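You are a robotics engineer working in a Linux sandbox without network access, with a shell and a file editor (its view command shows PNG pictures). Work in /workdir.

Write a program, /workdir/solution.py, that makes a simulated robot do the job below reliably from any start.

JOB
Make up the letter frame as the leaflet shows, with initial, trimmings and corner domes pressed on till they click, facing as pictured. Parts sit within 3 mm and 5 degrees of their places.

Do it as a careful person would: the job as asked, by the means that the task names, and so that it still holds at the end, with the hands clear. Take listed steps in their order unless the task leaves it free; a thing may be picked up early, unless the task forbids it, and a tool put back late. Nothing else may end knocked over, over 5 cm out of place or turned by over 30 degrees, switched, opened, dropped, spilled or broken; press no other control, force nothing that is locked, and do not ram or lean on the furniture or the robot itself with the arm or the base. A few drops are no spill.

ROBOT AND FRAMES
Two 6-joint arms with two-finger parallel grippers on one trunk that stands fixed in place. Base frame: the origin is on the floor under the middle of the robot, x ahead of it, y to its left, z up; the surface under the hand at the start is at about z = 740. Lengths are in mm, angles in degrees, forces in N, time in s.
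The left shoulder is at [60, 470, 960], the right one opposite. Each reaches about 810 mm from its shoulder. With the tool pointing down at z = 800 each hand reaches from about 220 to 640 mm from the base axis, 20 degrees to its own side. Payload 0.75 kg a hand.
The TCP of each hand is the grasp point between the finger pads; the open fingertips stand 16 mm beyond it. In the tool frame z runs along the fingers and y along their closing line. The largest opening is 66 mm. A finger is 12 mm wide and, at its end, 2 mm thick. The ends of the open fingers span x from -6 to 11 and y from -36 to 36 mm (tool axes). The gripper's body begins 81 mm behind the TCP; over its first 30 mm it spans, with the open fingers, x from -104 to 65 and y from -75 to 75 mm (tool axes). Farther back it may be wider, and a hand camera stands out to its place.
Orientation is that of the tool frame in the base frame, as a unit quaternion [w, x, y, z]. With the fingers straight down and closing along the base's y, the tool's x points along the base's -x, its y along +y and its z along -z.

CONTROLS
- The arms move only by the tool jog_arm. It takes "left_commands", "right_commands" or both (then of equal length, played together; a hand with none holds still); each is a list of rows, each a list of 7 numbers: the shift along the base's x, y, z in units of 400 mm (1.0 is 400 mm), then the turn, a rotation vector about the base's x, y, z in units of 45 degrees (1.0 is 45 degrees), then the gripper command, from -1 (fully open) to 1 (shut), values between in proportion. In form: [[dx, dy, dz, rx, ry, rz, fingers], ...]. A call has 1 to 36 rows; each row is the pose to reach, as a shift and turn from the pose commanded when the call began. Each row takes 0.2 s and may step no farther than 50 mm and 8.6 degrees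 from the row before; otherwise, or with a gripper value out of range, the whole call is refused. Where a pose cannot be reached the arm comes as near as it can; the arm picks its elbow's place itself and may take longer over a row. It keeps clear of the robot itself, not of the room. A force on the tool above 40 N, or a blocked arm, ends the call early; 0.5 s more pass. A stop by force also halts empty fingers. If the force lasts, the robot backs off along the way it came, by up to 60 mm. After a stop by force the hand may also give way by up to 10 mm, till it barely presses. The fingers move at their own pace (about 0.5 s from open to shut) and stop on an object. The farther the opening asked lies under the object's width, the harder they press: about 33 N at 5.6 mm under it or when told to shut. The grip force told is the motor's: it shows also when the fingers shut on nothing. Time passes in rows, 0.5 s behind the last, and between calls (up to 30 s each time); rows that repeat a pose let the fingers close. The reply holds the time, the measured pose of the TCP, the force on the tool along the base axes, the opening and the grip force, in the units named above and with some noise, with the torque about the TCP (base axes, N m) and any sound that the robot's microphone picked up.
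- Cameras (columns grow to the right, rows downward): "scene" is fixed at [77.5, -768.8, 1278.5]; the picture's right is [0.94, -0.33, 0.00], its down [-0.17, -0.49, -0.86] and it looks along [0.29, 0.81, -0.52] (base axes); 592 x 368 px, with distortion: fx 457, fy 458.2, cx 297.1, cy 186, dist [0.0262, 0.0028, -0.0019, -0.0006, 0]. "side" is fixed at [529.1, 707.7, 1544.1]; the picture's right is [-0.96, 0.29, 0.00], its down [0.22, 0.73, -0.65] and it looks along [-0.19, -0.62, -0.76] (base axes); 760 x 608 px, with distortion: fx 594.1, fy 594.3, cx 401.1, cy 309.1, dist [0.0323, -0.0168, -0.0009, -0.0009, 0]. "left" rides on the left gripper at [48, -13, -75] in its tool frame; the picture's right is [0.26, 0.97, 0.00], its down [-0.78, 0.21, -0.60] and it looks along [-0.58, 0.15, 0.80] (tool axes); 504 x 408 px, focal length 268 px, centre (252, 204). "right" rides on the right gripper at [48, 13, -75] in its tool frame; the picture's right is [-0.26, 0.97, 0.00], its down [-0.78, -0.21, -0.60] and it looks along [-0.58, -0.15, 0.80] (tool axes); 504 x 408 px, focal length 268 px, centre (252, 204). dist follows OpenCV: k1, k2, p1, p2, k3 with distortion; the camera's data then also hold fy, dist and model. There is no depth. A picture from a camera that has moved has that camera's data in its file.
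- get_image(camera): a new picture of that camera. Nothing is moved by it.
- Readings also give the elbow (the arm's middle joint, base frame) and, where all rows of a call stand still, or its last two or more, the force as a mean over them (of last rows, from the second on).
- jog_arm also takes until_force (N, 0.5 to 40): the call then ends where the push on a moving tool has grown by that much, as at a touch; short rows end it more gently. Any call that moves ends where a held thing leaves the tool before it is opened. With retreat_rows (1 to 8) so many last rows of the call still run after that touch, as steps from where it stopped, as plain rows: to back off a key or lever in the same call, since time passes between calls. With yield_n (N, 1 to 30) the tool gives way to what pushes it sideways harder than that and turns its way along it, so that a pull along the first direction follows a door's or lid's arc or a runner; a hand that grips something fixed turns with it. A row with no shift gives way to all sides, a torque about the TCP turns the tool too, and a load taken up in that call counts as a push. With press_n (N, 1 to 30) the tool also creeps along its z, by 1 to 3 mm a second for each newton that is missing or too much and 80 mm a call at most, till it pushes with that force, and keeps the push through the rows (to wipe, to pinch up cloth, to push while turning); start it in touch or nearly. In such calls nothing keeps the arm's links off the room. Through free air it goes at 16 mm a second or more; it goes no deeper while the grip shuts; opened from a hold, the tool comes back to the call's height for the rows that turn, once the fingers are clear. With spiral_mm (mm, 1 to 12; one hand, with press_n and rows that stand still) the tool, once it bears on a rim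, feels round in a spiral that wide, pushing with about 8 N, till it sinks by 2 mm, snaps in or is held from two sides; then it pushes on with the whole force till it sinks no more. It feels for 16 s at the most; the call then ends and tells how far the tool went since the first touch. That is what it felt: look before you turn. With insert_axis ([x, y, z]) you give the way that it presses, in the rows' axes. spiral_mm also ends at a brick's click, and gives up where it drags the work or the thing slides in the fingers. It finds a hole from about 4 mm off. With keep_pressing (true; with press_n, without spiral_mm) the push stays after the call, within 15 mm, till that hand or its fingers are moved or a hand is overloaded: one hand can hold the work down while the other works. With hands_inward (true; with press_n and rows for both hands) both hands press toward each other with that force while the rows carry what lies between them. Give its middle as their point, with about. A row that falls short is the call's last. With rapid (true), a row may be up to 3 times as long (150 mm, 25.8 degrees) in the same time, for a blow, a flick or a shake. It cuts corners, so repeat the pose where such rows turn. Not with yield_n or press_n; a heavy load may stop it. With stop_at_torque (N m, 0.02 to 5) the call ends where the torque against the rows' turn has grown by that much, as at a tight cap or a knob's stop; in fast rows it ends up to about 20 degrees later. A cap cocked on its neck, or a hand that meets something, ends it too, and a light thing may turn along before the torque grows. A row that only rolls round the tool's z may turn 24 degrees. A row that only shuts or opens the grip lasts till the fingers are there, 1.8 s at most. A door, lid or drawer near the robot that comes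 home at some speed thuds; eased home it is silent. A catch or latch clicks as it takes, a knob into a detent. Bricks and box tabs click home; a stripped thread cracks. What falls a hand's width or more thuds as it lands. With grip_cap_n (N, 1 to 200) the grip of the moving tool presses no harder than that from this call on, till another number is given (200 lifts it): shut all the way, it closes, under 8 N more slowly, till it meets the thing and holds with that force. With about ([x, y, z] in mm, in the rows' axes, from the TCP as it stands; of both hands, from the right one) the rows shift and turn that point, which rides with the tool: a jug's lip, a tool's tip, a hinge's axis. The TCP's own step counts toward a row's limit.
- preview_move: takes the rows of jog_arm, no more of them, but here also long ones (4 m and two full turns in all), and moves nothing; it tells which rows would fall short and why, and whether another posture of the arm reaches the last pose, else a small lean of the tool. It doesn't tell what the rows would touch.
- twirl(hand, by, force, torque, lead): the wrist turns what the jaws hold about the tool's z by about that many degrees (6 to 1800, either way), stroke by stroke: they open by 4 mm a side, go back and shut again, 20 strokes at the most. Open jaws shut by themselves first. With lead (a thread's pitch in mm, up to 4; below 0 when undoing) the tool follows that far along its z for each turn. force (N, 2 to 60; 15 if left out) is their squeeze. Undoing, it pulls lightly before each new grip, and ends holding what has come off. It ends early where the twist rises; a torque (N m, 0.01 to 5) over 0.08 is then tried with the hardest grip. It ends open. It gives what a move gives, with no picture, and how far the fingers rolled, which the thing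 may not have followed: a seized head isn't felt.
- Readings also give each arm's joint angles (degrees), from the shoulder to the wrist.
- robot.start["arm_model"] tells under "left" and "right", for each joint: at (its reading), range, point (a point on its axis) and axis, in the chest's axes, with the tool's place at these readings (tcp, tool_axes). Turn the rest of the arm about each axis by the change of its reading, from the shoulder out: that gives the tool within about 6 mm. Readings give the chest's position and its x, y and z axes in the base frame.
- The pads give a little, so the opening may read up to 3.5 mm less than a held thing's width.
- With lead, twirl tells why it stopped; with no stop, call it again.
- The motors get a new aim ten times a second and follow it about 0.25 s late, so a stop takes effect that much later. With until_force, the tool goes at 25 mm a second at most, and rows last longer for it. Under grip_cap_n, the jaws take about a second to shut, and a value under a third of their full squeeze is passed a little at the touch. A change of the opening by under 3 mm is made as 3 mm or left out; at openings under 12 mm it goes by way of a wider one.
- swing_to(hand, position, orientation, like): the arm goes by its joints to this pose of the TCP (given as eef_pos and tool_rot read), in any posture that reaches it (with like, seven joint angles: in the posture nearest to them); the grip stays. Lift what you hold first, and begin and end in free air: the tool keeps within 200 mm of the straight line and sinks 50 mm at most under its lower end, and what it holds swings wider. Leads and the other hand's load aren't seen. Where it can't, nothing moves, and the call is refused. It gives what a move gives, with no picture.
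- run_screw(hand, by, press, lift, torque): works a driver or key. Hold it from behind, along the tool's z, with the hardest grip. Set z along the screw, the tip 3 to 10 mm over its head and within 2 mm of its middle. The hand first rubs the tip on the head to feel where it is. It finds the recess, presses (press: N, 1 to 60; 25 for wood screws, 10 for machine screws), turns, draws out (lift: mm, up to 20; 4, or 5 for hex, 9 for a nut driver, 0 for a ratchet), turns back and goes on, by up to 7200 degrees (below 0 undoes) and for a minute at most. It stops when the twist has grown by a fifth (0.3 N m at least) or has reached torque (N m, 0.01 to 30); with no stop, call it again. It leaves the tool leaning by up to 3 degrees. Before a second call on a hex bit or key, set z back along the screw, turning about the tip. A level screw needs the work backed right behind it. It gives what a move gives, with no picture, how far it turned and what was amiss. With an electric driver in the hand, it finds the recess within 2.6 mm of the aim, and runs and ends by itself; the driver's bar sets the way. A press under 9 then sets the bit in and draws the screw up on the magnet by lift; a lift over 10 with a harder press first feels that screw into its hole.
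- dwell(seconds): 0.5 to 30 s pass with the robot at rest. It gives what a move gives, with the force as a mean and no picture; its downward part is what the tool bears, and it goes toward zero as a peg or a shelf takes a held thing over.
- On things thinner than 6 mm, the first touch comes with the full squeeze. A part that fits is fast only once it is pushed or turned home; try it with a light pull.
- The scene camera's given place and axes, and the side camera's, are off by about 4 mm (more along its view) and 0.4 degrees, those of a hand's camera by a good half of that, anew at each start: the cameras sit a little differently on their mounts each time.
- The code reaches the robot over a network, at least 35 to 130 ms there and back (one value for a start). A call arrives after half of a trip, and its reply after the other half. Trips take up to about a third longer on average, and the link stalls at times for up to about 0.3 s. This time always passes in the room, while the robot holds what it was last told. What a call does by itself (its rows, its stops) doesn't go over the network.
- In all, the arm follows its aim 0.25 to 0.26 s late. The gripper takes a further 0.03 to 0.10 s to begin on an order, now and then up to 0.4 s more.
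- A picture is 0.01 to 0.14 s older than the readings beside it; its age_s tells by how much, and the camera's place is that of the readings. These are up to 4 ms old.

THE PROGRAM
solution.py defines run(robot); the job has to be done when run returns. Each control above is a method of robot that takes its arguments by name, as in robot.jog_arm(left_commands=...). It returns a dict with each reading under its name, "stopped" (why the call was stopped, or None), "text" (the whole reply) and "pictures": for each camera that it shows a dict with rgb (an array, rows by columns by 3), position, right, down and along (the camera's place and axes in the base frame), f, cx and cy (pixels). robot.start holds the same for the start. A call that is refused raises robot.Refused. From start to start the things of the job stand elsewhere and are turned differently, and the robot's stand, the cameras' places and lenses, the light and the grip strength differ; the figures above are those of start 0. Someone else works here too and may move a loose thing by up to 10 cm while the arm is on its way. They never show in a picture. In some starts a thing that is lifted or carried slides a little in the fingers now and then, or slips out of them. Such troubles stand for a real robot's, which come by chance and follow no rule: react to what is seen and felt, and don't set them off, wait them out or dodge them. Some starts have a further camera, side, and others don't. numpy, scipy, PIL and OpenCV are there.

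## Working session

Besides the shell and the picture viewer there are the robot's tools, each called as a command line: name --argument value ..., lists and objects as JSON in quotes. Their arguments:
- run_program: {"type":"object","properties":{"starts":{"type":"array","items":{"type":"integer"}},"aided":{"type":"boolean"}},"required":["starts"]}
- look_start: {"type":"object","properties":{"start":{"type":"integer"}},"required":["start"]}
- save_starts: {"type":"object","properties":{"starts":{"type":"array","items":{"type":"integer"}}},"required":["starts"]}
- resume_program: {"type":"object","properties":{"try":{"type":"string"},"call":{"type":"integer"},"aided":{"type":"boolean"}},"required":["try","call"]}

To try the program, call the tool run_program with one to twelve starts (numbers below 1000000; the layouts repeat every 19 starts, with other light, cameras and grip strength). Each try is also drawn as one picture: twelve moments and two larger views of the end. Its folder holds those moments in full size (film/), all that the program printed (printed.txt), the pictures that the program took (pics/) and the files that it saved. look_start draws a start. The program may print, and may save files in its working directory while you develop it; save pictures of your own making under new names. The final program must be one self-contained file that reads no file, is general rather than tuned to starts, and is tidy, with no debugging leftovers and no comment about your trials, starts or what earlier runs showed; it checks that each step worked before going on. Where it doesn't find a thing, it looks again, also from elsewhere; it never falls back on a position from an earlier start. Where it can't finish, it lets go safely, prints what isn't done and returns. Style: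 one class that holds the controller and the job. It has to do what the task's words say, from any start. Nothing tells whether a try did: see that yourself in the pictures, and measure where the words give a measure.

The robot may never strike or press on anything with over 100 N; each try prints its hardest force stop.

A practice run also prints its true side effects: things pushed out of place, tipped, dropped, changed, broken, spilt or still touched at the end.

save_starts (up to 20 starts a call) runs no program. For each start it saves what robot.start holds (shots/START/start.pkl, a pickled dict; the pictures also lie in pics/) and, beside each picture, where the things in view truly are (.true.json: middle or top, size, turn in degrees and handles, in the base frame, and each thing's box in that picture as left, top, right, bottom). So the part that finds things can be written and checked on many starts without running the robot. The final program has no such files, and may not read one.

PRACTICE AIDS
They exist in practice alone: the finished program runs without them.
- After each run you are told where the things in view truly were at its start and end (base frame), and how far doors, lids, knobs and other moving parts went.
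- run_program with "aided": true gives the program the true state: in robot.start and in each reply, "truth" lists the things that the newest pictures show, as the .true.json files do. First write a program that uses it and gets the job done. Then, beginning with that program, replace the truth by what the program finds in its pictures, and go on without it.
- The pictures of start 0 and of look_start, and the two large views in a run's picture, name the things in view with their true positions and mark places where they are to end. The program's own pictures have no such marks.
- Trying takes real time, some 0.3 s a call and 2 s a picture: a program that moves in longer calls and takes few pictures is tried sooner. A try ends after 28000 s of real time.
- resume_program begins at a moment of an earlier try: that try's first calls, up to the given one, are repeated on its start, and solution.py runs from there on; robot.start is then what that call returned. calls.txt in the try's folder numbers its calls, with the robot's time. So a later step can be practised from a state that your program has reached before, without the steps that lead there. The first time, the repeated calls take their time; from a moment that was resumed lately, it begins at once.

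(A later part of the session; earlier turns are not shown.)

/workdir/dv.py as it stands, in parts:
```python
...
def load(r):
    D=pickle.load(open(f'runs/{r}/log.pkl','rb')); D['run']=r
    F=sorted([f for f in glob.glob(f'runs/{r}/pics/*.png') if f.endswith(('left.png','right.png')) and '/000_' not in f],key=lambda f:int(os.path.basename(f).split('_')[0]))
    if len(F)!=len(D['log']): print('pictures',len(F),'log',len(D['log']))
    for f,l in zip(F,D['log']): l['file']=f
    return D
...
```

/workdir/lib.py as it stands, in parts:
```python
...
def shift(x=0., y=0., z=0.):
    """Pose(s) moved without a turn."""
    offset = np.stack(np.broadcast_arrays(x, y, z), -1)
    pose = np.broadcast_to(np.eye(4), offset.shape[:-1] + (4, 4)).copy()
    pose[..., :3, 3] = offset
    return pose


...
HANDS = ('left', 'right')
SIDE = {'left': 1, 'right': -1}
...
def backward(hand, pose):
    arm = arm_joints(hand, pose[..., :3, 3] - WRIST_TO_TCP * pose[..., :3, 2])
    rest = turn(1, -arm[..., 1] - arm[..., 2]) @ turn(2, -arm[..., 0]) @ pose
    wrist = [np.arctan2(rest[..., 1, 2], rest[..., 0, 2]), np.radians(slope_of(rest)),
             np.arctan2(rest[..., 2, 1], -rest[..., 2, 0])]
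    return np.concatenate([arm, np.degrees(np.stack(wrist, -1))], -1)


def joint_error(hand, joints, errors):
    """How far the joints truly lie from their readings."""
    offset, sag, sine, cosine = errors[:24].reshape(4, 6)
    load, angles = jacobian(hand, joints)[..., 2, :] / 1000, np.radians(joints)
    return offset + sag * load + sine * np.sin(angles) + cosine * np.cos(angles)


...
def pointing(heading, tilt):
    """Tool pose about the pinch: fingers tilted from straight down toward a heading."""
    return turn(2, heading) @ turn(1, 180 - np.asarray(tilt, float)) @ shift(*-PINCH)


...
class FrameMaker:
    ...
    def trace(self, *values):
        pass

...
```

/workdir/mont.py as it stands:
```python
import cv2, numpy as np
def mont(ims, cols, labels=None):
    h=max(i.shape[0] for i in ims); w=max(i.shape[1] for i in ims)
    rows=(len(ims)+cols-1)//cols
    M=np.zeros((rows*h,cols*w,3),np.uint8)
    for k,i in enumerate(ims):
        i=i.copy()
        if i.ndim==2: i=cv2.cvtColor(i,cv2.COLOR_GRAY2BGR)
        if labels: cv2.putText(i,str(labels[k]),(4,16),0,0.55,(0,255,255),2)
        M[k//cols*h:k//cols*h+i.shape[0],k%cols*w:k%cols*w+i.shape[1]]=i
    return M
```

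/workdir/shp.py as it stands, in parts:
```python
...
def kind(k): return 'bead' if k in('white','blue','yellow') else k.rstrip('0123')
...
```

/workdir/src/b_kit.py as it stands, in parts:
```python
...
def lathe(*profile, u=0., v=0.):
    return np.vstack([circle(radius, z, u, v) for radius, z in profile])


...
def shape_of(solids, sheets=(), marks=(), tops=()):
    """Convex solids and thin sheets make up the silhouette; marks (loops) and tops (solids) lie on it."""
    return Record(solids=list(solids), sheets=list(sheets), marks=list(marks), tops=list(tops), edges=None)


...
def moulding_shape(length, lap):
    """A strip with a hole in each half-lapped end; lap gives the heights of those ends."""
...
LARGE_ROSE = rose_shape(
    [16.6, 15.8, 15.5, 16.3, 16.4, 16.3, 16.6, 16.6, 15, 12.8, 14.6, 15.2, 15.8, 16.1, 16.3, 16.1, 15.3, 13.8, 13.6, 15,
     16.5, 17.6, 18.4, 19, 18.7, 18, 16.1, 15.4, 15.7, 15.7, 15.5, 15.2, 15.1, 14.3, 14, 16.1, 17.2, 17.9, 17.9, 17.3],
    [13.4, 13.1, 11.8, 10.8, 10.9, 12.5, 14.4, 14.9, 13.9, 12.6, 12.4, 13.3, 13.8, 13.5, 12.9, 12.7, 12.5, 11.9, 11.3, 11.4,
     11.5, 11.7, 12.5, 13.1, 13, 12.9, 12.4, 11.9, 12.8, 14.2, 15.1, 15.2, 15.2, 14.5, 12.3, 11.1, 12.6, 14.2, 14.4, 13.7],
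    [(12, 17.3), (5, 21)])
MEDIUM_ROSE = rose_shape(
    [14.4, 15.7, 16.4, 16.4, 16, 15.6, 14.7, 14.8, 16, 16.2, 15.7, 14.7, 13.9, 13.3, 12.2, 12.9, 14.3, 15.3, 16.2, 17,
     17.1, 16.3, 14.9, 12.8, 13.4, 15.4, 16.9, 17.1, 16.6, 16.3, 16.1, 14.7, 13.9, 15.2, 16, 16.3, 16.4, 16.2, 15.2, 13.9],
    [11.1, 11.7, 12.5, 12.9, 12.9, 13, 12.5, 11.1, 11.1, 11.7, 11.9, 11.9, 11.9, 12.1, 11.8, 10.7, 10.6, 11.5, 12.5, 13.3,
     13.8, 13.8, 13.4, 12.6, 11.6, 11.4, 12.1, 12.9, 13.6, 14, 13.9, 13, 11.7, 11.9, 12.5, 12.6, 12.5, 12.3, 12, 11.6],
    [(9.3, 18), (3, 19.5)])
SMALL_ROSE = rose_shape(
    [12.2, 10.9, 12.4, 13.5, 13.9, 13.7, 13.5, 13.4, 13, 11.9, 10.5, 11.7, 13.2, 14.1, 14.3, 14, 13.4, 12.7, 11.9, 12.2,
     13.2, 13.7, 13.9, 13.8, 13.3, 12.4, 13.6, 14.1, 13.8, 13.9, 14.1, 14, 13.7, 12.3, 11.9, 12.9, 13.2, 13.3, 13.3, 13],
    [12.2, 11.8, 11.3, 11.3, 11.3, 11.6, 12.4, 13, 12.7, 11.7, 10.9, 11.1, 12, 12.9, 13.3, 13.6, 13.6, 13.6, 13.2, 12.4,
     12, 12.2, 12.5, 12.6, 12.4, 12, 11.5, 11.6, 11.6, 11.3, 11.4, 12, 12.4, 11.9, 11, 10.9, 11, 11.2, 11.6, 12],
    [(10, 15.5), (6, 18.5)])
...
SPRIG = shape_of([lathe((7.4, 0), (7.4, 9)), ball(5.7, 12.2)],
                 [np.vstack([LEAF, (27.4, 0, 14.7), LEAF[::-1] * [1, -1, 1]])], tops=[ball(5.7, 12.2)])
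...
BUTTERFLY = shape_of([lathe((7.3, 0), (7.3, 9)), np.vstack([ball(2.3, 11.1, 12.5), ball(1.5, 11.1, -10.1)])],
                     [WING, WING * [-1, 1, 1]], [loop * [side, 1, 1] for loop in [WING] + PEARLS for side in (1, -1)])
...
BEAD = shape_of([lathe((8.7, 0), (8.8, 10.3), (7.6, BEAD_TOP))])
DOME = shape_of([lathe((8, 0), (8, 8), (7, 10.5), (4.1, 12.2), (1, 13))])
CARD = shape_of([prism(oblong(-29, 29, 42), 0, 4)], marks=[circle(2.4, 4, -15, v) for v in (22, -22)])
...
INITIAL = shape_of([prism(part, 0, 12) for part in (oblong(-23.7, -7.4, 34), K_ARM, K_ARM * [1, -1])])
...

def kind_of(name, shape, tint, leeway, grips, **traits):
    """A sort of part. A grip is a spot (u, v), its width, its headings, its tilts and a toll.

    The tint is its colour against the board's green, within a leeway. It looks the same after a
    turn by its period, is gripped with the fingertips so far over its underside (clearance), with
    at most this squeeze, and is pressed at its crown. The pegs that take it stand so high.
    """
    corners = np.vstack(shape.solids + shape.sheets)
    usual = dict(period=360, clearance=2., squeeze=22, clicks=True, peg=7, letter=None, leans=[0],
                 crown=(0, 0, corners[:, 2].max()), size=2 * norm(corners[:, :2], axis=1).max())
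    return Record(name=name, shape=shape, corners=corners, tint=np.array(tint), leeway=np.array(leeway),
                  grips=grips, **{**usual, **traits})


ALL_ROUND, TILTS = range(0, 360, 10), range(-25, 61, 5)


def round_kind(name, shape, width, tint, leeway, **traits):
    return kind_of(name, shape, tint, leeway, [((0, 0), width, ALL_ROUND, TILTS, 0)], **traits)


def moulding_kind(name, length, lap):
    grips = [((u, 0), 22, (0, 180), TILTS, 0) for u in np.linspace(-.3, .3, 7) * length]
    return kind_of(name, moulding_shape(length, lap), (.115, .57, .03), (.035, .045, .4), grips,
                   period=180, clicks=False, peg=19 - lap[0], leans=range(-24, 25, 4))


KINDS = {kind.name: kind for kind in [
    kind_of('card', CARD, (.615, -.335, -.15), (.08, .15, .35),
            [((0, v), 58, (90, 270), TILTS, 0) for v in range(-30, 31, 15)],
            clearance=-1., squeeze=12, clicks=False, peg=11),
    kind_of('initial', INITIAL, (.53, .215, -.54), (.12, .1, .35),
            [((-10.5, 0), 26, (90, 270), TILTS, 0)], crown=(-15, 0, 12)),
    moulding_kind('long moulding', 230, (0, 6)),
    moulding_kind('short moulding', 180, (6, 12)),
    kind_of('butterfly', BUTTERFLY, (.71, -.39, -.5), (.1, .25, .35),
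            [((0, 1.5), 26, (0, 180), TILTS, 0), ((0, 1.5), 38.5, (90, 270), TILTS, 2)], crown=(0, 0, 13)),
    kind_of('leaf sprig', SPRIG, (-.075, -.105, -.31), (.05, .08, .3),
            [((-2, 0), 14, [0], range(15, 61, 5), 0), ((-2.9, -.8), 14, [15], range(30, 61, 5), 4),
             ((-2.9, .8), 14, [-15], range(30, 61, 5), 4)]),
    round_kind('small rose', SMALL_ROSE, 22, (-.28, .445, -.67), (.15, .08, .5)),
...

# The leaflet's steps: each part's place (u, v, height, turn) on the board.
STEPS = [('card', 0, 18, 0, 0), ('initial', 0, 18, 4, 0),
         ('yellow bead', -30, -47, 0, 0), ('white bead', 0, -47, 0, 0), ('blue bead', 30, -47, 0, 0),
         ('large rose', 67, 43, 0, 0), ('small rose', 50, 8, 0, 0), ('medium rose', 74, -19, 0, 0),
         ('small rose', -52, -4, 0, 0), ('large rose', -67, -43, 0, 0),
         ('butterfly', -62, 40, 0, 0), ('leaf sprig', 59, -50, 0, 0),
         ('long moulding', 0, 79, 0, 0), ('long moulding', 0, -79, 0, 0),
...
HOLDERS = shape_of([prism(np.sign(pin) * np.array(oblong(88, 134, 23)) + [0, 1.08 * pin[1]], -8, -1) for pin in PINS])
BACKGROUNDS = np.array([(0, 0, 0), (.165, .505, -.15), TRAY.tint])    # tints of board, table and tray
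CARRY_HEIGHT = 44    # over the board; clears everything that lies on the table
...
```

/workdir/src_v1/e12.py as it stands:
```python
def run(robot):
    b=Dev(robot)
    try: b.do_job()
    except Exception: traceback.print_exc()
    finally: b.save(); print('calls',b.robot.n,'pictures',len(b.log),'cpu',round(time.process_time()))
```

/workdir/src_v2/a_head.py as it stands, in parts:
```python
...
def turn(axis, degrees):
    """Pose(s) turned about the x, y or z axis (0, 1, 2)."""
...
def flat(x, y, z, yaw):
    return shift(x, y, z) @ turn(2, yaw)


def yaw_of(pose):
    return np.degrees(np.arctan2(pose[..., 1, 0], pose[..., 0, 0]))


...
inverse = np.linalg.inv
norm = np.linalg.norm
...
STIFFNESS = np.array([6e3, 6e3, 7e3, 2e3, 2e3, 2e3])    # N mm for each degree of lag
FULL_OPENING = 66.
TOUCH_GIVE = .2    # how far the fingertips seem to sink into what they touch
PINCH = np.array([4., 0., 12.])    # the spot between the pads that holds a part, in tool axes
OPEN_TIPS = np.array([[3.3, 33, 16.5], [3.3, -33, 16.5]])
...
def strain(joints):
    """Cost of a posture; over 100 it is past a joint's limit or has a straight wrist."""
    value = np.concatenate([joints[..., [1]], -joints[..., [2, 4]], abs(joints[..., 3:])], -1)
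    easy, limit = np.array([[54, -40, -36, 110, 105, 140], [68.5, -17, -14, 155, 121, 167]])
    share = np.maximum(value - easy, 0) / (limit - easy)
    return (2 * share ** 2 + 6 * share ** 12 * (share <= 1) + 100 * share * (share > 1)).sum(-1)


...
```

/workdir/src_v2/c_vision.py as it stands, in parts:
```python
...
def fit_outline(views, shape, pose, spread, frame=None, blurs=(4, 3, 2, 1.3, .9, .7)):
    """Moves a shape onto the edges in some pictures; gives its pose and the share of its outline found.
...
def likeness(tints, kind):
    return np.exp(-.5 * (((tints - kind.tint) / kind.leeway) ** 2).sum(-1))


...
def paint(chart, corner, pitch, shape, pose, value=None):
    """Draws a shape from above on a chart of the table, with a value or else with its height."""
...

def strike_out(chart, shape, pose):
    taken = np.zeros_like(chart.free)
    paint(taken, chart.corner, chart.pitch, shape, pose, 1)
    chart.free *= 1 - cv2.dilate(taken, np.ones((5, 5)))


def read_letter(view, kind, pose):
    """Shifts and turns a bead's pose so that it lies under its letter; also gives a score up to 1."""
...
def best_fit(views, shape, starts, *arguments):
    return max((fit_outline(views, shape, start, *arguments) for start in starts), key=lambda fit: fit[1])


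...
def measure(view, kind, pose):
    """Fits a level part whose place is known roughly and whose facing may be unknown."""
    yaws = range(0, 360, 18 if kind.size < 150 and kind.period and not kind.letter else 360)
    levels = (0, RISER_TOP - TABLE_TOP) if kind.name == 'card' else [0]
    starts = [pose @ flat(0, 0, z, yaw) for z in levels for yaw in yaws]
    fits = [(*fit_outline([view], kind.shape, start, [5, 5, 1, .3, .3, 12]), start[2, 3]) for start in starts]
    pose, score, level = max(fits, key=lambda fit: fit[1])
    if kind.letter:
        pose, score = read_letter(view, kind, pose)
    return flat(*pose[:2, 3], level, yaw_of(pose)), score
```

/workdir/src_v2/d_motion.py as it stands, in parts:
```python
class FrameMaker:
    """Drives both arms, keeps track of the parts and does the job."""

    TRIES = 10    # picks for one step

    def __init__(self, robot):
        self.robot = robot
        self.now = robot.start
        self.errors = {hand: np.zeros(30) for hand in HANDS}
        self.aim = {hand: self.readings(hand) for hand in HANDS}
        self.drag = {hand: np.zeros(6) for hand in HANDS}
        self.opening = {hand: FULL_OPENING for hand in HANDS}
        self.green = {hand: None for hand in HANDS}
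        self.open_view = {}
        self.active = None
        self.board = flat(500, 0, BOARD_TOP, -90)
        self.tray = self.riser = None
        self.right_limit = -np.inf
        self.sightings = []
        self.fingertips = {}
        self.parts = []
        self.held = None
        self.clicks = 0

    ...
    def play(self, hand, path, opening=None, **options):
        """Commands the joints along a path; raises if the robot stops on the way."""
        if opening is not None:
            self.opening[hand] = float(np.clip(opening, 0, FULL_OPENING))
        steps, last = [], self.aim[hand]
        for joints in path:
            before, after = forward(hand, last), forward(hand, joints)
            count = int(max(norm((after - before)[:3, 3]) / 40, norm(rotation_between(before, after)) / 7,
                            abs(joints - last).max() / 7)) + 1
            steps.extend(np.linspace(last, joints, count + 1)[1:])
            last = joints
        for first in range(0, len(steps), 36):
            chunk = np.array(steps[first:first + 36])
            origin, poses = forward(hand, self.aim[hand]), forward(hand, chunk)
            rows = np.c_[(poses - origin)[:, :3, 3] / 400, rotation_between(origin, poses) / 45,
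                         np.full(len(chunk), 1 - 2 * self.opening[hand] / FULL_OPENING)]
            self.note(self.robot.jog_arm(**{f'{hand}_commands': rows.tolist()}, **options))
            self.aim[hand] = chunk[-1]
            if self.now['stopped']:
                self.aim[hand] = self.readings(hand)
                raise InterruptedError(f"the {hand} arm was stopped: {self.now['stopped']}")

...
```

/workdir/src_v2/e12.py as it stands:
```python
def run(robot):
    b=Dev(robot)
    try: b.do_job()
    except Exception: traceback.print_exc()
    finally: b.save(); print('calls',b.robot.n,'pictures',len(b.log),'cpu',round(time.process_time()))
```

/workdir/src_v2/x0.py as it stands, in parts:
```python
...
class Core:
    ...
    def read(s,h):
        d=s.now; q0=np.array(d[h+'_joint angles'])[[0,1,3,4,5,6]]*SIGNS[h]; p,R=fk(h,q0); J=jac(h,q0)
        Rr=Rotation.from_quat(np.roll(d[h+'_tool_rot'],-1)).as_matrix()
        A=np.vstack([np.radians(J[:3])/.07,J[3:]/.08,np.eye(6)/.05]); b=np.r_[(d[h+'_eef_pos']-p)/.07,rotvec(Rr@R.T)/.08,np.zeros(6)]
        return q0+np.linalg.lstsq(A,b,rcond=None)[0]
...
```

View /workdir/t.png

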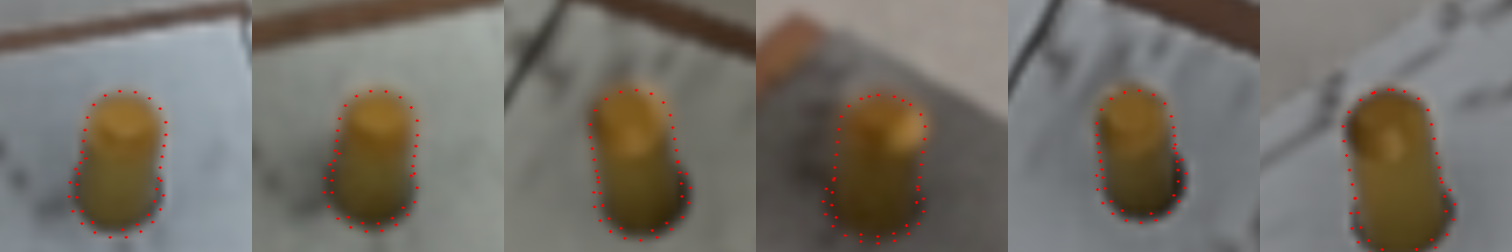

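```bash
cd /workdir && cat inst.py why.py; python3 - <<'E'
s=open('src/a_head.py').read()
s=s.replace("""    return (2 * share ** 2 + 6 * share ** 12 * (share <= 1) + 100 * share * (share > 1)).sum(-1)""",
"""    return (2 * share ** 2 + np.where(share < 1.09, 6 * share ** 12, 100 * share)).sum(-1)""")
open('src/a_head.py','w').write(s)
E
./mk.sh e12.py; python3 - <<'E'
import pickle
s=pickle.load(open('/workdir/shots/0/start.pkl','rb'))
for j in s['arm_model']['right']['joints'] if 'joints' in s['arm_model']['right'] else [s['arm_model']['right']]: print(j)
E
(python3 plans.py 5 11 4 > p1.txt &  python3 plans.py 18 14 16 > p2.txt; wait); cat p1.txt p2.txt
```

```text
from dv import *
REF=dict(large0=(410.5,-234,0.15),large1=(284.36,-277.18,70.15),small0=(357.88,-169.22,30.15),small1=(456.04,-356.32,140.15),medium=(336.97,-342,10.15),sprig=(476,-184,50.15),fly=(462,-298.3,-34.5),white=(416.4,-177.4,110),blue=(291.8,-219.2,-13),yellow=(343.7,-284.3,42),dome0=(277.41,-334.8,0),dome1=(403.63,-291.73,0),dome2=(350.99,-226.83,0),dome3=(298.24,-161.93,0))
def instances(D):
    T=D['log'][[l['tag'] for l in D['log']].index('survey')+6]['truth']
    TT={}
    for l in D['log']:
        if l['tag']=='survey':
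            for t in l['truth']: TT[(t['name'],round(t['centre'][0]/10),round(t['centre'][1]/10))]=t
    M=[t for t in TT.values() if t['name']=='corner dome']; yaw=M[0]['yaw']; c=np.mean([t['centre'] for t in M],0)
    tray=flat(c[0],c[1],744,yaw)@inverse(flat(332.5,-254,744,-97))
    return {k:tray@flat(x,y,744,a-97) for k,(x,y,a) in REF.items()}
def top(v,pose,z,half=26,s=8):
    g=np.mgrid[half*s:-half*s:-1,-half*s:half*s]/s; P=np.stack([g[1],g[0],np.full_like(g[0],z)],-1)
    return sample(v.image,project(v,moved(pose,P.reshape(-1,3))).reshape(*P.shape[:2],2))
if __name__=='__main__':
    ims=[];lab=[]
    for k,z in(('large1',14),('medium',13),('small0',12),('sprig',11),('fly',12)):
        C=[]
        for r in DATA[:4]:
            D=load(r); I=instances(D)
            for l in D['log']:
                if l['tag'].startswith(k):
                    v=view(D,l); d=v.pose[:3,3]-I[k][:3,3]; C.append((d[2]/norm(d),v,I[k],r))
        C.sort(key=lambda c:-c[0])
        for c in C[:2]:
            im=np.uint8(255*(top(c[1],c[2],z,half=30,s=7)[...,::-1]/255)**.7).copy()
            for g in range(-30,31,10):
                for h in range(-30,31,10): cv2.drawMarker(im,(210+7*g,210+7*h),(0,255,255),cv2.MARKER_CROSS,6)
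            ims.append(im); lab.append(f'{k} {c[3][-3:]} {np.degrees(np.arccos(c[0])):.0f}')
    cv2.imwrite('v/a.png',mont(ims[::2]+ims[1::2],5,lab[::2]+lab[1::2]))
from plans import *
def why(n,idx):
    b=scene(n)
    for i,(name,*pl) in enumerate(STEPS):
        place=flat(*pl); part=min([p for p in b.parts if p.kind.name==name and not p.done],key=lambda p:norm((p.pose-b.board@place)[:2,3]))
        if name=='card': b.riser=part.pose
        if i in idx:
            rel=b.relief(part); g=b.grips_for(part); print(n,name,part.pose[:3,3],yaw_of(part.pose))
            for tag,pose,mg in (('take',part.pose,14),('set',b.board@place@shift(z=1.5),6)):
                for h in HANDS:
                    c=b.grip_costs(h,g,pose,rel,mg); T=pose@g.poses; J=backward(h,T); st=np.maximum(strain(J),strain(backward(h,shift(z=35)@T))); k=c.argmin(); k2=st.argmin()
                    print('  ',tag,h,f'{c.min():.0f} feasible {(c<100).sum()} tilt {180-slope_of(g.poses[k]):.0f}',J[k].round(),f'| strain only {st.min():.0f} n {(st<100).sum()} tilt {180-slope_of(g.poses[k2]):.0f}',J[k2].round())
            print('   rests',len(list(b.resting_places(part,rel))))
        part.done=True; part.pose=b.board@place
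if __name__=='__main__':
    why(6,[0]); why(11,[0,1,10,11]); why(18,[5,17]); why(16,[10,11])
{'at': [50.85, 11.25, 0.0, 80.79, 0.01, 88.57, 50.72], 'range': [[-175.0, 175.0], [-104.0, 70.0], [0.0, 0.0], [2.0, 178.0], [-175.0, 175.0], [-105.0, 126.0], [-175.0, 175.0]], 'point': [[60.0, -470.0, -48.1], [60.0, -470.0, 0.0], [60.0, -470.0, 0.0], [133.8, -379.3, 282.6], [260.0, -224.3, 275.5], [323.1, -146.8, 272.0], [322.4, -147.7, 167.2]], 'axis': [[0.0, 0.0, 1.0], [-0.7755, 0.6314, 0.0], [0.0, 0.0, 0.0], [-0.7755, 0.6314, 0.0], [0.631, 0.775, -0.0356], [-0.7754, 0.6314, 0.0001], [-0.0068, -0.0081, -0.9999]], 'slides': [False, False, False, False, False, False, False], 'tcp': [321.9, -148.5, 72.2], 'tool_axes': [[-1.0, -0.0014, 0.006], [-0.0014, 1.0, -0.0081], [-0.006, -0.0081, -1.0]]}
 5  c:R20 i:R-25 yb:R15 wb:R10 bb:R5 lr:R15 sr:R10 mr:R5 sr:R5>R25 lr:R25 b:R55(123) ls:R15 lm:L20>R35l4(10) lm:L25 sm:L25 sm:L20>R20 cd:R0>L40 cd:R20 cd:R20 cd:R0 2s
11  c:L0>L55(14) i:R0>(129) yb:R40 wb:R35 bb:R30 lr:R45 sr:R35 mr:R0>R25 sr:R15>L30 lr:R0>L20 b:R25>L45 ls:R35>L45(8) lm:L35l24(173) lm:L20 sm:L-15 sm:L5>R35 cd:R0>L40 cd:R45 cd:R10>L5 cd:R10 4s
 4  c:L25 i:L25 yb:R45 wb:R35 bb:R30 lr:R40 sr:R35 mr:R20 sr:R0>L10 lr:R0>L0 b:R0>L30 ls:R15>L35 lm:L30l8(12) lm:L-5 sm:L5 sm:L15>R35 cd:R0>L20 cd:R40 cd:R0>L0 cd:R10 4s
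18  c:L0>L30 i:L35 yb:R0>L15 wb:R0>L20 bb:R40 lr:R0>L50(16) sr:R0>L40 mr:R0>L35 sr:R0>L20 lr:R10>L10 b:R-5>L30 ls:R25>L40 lm:L30l20(38) lm:L-10 sm:L-10 sm:L0>R35 cd:R0>L30 cd:R55(131) cd:R10>L5 cd:R20 7s
14  c:L0>L35 i:R0>L40 yb:R30 wb:R25 bb:R20 lr:R30 sr:R25 mr:R-10 sr:R0>L20 lr:R35 b:R0>L30 ls:R20>L40 lm:L40l-12(19) lm:L-10 sm:L10 sm:L0>R25 cd:R0>L30 cd:R30 cd:R40 cd:R0 3s
16  c:R30 i:R45 yb:R25 wb:R20 bb:R15 lr:R25 sr:R20 mr:R10 sr:R10>L25 lr:R30 b:R0>L40 ls:R15>L40 lm:L10>R35l12(16) lm:L-15 sm:L-10 sm:L0>R15 cd:R0>L30 cd:R25 cd:R30 cd:R0 2s
```

```bash
cd /workdir && cat > t4.py <<'E'
from dv import *
E=[]
for r in ['014_start107','014_start106','014_start100','017_start104','017_start116','019_start19','019_start21','020_start33','020_start38','021_start12','021_start33','021_start35','021_start38']:
    D=pickle.load(open(f'runs/{r}/log.pkl','rb')); o=r+' '
    for h in HANDS:
        p=shift(660,20*SIDE[h],770)@pointing(-36*SIDE[h],55); q=backward(h,p); e=D['errors'][h]
        o+=str(joint_error(h,q,e).round(1))+' '
    print(o,q.round(1)); E.append(D['errors'])
pickle.dump(E,open('errs.pkl','wb'))
E
python3 t4.py
```

```text
014_start107 [ 0.3 -0.5  0.7 -0.5 -0.8  2.8] [-0.2  0.   0.3  0.7 -0.9  1.8]  [37.1 69.4 43.1 -4.3 12.5  4.8]
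014_start106 [-1.5  0.7 -0.8  3.5 -1.   1.2] [ 0.3  0.2  0.2 -1.8 -0.8  5.2]  [37.1 69.4 43.1 -4.3 12.5  4.8]
014_start100 [ 0.2  0.4 -0.6  1.2  1.5 -3.3] [ 0.6  0.   0.4 -0.4 -2.8  5.4]  [37.1 69.4 43.1 -4.3 12.5  4.8]
017_start104 [-0.9 -0.4  5.4  3.7 -1.4  3.4] [ 0.3 -0.   0.1 -1.2  1.4 -0.2]  [37.1 69.4 43.1 -4.3 12.5  4.8]
017_start116 [ 0.8 -0.8  1.7 -1.5  0.8  0.8] [ 1.9  1.7 -1.9  0.7  3.5 -3.9]  [37.1 69.4 43.1 -4.3 12.5  4.8]
019_start19 [-0.2  0.4 -0.5  0.4  0.5  0.1] [ 0.5  0.1 -0.2 -1.6  0.9 -0.7]  [37.1 69.4 43.1 -4.3 12.5  4.8]
019_start21 [ 0.  -0.4  0.2 -1.6  0.9  1. ] [-1.1  0.8 -0.7  0.6  4.1 -3.7]  [37.1 69.4 43.1 -4.3 12.5  4.8]
020_start33 [ 0.1  0.  -0.4 -1.4  0.5  4.3] [-1.  -0.3  0.5  1.3  2.   0. ]  [37.1 69.4 43.1 -4.3 12.5  4.8]
020_start38 [-0.3  0.5 -0.5  0.4  0.5  0.2] [ 0.5  0.4 -0.5 -1.6  1.  -0.6]  [37.1 69.4 43.1 -4.3 12.5  4.8]
021_start12 [ 0.2 -0.2  0.3 -0.5 -1.   3. ] [-0.3 -0.   0.2  0.8 -0.8  1.6]  [37.1 69.4 43.1 -4.3 12.5  4.8]
021_start33 [ 0.  -0.1 -0.3 -1.4  0.5  4.2] [-1.  -0.3  0.6  1.3  2.1  0.1]  [37.1 69.4 43.1 -4.3 12.5  4.8]
021_start35 [-0.1  0.5 -0.6  1.8  1.7 -0.5] [ 0.7  0.1  0.  -1.  -0.6  1.2]  [37.1 69.4 43.1 -4.3 12.5  4.8]
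021_start38 [-0.2  0.5 -0.7  0.5  0.7  0.3] [ 0.5  0.4 -0.5 -1.6  0.9 -0.6]  [37.1 69.4 43.1 -4.3 12.5  4.8]
```

```bash
cd /workdir && python3 - <<'E'
import re,glob,collections
W=collections.defaultdict(list)
for f in sorted(glob.glob('runs/02*/trace.txt')+glob.glob('runs/019*/trace.txt')):
    name=None
    for l in open(f):
        m=re.search(r'===== ([a-z ]+?)( \[|$)',l.strip())
        if m: name=m[1]
        m=re.search(r' shut (\S+) (\S+) \[(.*?)\] (\S+)',l)
        if m: W[name].append(f'{float(m[1]):.1f}/{float(m[4]):.0f}')
for k,v in W.items(): print(k,' '.join(v))
E
grep -h ">>" runs/02*/trace.txt | sed 's/>> [0-9]* //; s/[0-9.-]\+/N/g' | sort | uniq -c | sort -rn | head -20; grep -A3 -B3 "left the" runs/021_start38/trace.txt | cut -c1-200 | head -40
```

```text
small rose 21.4/-0 21.0/0 21.0/1 21.0/1 21.1/-0 21.1/-0 21.1/0 21.1/-0 21.1/0 21.4/0 21.4/-1
card 57.8/0 57.5/-0 57.5/-0 57.4/1 57.7/-0
initial 25.2/-1 25.8/-1 27.2/-4 25.0/-0
yellow bead 17.0/1 17.2/-1 17.2/0
white bead 17.0/-0 17.2/-1 17.2/-0
blue bead 17.0/1 17.0/-1 17.2/-1
large rose 27.3/0 26.9/1 26.8/0 26.9/-0 27.3/0 27.3/1
medium rose 23.3/1 23.4/0 23.4/-0
leaf sprig 13.9/2 13.9/-0 10.2/1 14.0/6 0.0/1 0.0/1 13.9/-2 14.0/-12 14.0/2
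long moulding 21.0/0 21.0/0 21.1/0 21.1/-0 21.1/0 21.1/0 21.1/1 21.1/0 21.1/0
short moulding 21.0/-0 21.0/-0 21.0/0 21.1/0 21.1/0 21.1/-0 21.1/0 21.1/0
corner dome 14.9/0 14.9/-0 14.9/0 14.7/0 15.1/-0 15.1/0 15.0/-0 15.2/-0 14.8/0 14.8/0
butterfly 25.1/-0 36.8/-0 25.4/-3 25.4/4
     62    heard: snap
```

```bash
cd /workdir && python3 - <<'E'
def sub(f,*pairs):
    s=open(f).read()
    for a,b in pairs:
        assert s.count(a)==1,(f,a,s.count(a))
        s=s.replace(a,b)
    open(f,'w').write(s)

sub('src/a_head.py',
("FULL_OPENING = 66.\n","FULL_OPENING = 66.\nJOINT_CEILING = np.array([174.9, 69.9, 87.9, 174.9, 125.9, 174.9])\n"))

s=open('src/b_kit.py').read()
a=s.index("def kind_of("); b=s.index("# The leaflet's steps")
s=s[:a]+'''def kind_of(name, shape, tint, leeway, grips, **traits):
    """A sort of part. A grip is a spot (u, v), its width, its headings, its tilts and a toll.

    The tint is its colour against the board's green, within a leeway. It looks the same after a
    turn by its period, is gripped with the fingertips so far over its underside (clearance), with
    at most this squeeze, and is pressed at one of its crowns. The pegs that take it stand so high;
    it may go on to them leaning about the x axis of its hinge.
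    """
    corners = np.vstack(shape.solids + shape.sheets)
    usual = dict(period=360, clearance=2., squeeze=22, clicks=True, peg=7, letter=None, leans=[0], hinge=np.eye(4),
                 crowns=[(0, 0, corners[:, 2].max())], size=2 * norm(corners[:, :2], axis=1).max())
    return Record(name=name, shape=shape, corners=corners, tint=np.array(tint), leeway=np.array(leeway),
                  grips=grips, **{**usual, **traits})


ALL_ROUND, TILTS = range(0, 360, 10), range(-25, 66, 5)


def round_kind(name, shape, width, tint, leeway, **traits):
    return kind_of(name, shape, tint, leeway, [((0, 0), width, ALL_ROUND, TILTS, 0)], **traits)


def moulding_kind(name, length, lap):
    grips = [((share * length, 0), 21.5, (0, 180), TILTS, 0) for share in (-.38, -.3, -.2, -.1, 0, .1, .2, .3, .38)]
    return kind_of(name, moulding_shape(length, lap), (.115, .57, .03), (.035, .045, .4), grips,
                   period=180, squeeze=30, clicks=False, peg=19 - lap[0], leans=range(-28, 29, 4),
                   hinge=shift(z=lap[0]), crowns=[(side * (length / 2 - 30), 0, 12) for side in (1, -1)])


KINDS = {kind.name: kind for kind in [
    kind_of('card', CARD, (.615, -.335, -.15), (.08, .15, .35),
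            [((0, v), 57.5, (90, 270), TILTS, 0) for v in range(-30, 31, 15)], clearance=-1., squeeze=12, clicks=False,
            peg=11, leans=range(0, 13, 4), hinge=flat(-15, 0, 0, -90), crowns=[(-15, 10, 4), (-15, -10, 4)]),
    kind_of('initial', INITIAL, (.53, .215, -.54), (.12, .1, .35), [((-10.5, 0), 25.5, (90, 270), TILTS, 0)],
            squeeze=30, leans=range(0, 17, 4), hinge=flat(-15, 0, 0, -90), crowns=[(-15, 0, 12)]),
    moulding_kind('long moulding', 230, (0, 6)),
    moulding_kind('short moulding', 180, (6, 12)),
    kind_of('butterfly', BUTTERFLY, (.71, -.39, -.5), (.1, .25, .35),
            [((0, 1.5), 25.5, (0, 180), TILTS, 0), ((0, 1.5), 37, (90, 270), TILTS, 2),
             ((2.5, 1), 38, (130, 310), TILTS, 12), ((-2.5, 1), 38, (50, 230), TILTS, 12)], crowns=[(0, 0, 13)]),
    kind_of('leaf sprig', SPRIG, (-.075, -.105, -.31), (.05, .08, .3),
            [((-3.5, 0), 14, [0], range(15, 61, 5), 0), ((-3.9, -1), 14, [15], range(30, 61, 5), 4),
             ((-3.9, 1), 14, [-15], range(30, 61, 5), 4)], clearance=1.),
    round_kind('small rose', SMALL_ROSE, 21.5, (-.28, .445, -.67), (.15, .08, .5)),
    round_kind('medium rose', MEDIUM_ROSE, 23.5, (.6, .575, -.6), (.17, .08, .5)),
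    round_kind('large rose', LARGE_ROSE, 27, (.28, .24, -.25), (.07, .12, .4)),
    round_kind('blue bead', BEAD, 17, (-.085, .735, -.08), (.08, .08, .35), squeeze=30, letter='y'),
    round_kind('white bead', BEAD, 17, (.2, .475, .22), (.06, .08, .25), squeeze=30, letter='a'),
    round_kind('yellow bead', BEAD, 17, (.33, -.05, .04), (.09, .3, .2), squeeze=30, letter='k'),
    round_kind('corner dome', DOME, 15, (.45, -.25, -.62), (.1, .25, .4), squeeze=30, period=0, leans=(0, 5, 10))]}

'''+s[b:]
s=s.replace("BACKGROUNDS = ","PIN_IN_HOLE = shape_of([lathe((3.2, 0), (3.2, .05)), lathe((2.5, 0), (2.5, 6), (1.5, 7))])\nBACKGROUNDS = ")
open('src/b_kit.py','w').write(s)

sub('src/c_vision.py',
('''def strike_out(chart, shape, pose):
    taken = np.zeros_like(chart.free)
    paint(taken, chart.corner, chart.pitch, shape, pose, 1)
    chart.free *= 1 - cv2.dilate(taken, np.ones((5, 5)))
''','''def strike_out(chart, part):
    """Takes a known part off a chart; of a large one only its own colour, since others may lie on it."""
    taken = np.zeros_like(chart.free)
    paint(taken, chart.corner, chart.pitch, part.kind.shape, part.pose, 1)
    if part.done and part.kind.size > 60:
        taken *= cv2.morphologyEx(np.float32(likeness(chart.tints, part.kind) > .1), cv2.MORPH_OPEN, np.ones((3, 3)))
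        chart.free *= 1 - cv2.dilate(taken, np.ones((3, 3)))
    else:
        chart.free *= 1 - cv2.dilate(taken, np.ones((5, 5)))
'''),
('''    starts = [pose @ flat(0, 0, z, yaw) for z in levels for yaw in yaws]
    fits = [(*fit_outline([view], kind.shape, start, [5, 5, 1, .3, .3, 12]), start[2, 3]) for start in starts]
    pose, score, level = max(fits, key=lambda fit: fit[1])
    if kind.letter:
        pose, score = read_letter(view, kind, pose)
    return flat(*pose[:2, 3], level, yaw_of(pose)), score
''','''
    def fitted(start):
        found, score = fit_outline([view], kind.shape, start, [5, 5, 1, .3, .3, 12])
        return flat(*found[:2, 3], start[2, 3], yaw_of(found)), score

    fits = sorted((fitted(pose @ flat(0, 0, z, yaw)) for z in levels for yaw in yaws), key=lambda fit: -fit[1])
    fits += [fitted(start) for found, _ in fits[:3] for start in shift([3, -3, 0, 0], [0, 0, 3, -3]) @ found]
    pose, score = max(fits, key=lambda fit: fit[1])
    return read_letter(view, kind, pose) if kind.letter else (pose, score)


def measure_askew(views, kind, pose):
    """Fits a part that may lie at any slope to several pictures, starting from its best level pose."""
    middle = shift(z=kind.corners[:, 2].max() / 2)
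    slopes = (20, 40, 65, 90, 125, 180) if kind.size < 60 else (6, 14)
    tips = [np.eye(4)] + [turn(2, way) @ turn(0, slope) @ turn(2, -way) for slope in slopes for way in range(0, 360, 45)]
    starts = [shift(z=lift) @ pose @ middle @ tip @ inverse(middle) for tip in tips for lift in (0, 7)]
    spread = [5, 5, 5] + [min(15, 500 / kind.size)] * 3
    rough = sorted((fit_outline(views, kind.shape, start, spread, start @ middle, (4, 3, 2)) for start in starts),
                   key=lambda fit: -fit[1])
    return best_fit(views, kind.shape, [found for found, _ in rough[:8]], spread)
'''))

sub('src/d_motion.py',
("    TRIES = 10    # picks for one step","    TRIES = 12    # picks for one step"),
("        self.parts = []\n","        self.parts = [Record(kind=KINDS[name], pose=None, done=False, suspect=False, askew=False, regrips=0, bad_grips=[])\n                      for name, *_ in STEPS]\n        self.doubts = []\n        self.surveys = 0\n"),
("        for joints in path:\n            before, after","        for joints in np.minimum(path, JOINT_CEILING):\n            before, after"),
)
E
```

```text
(no output)
```

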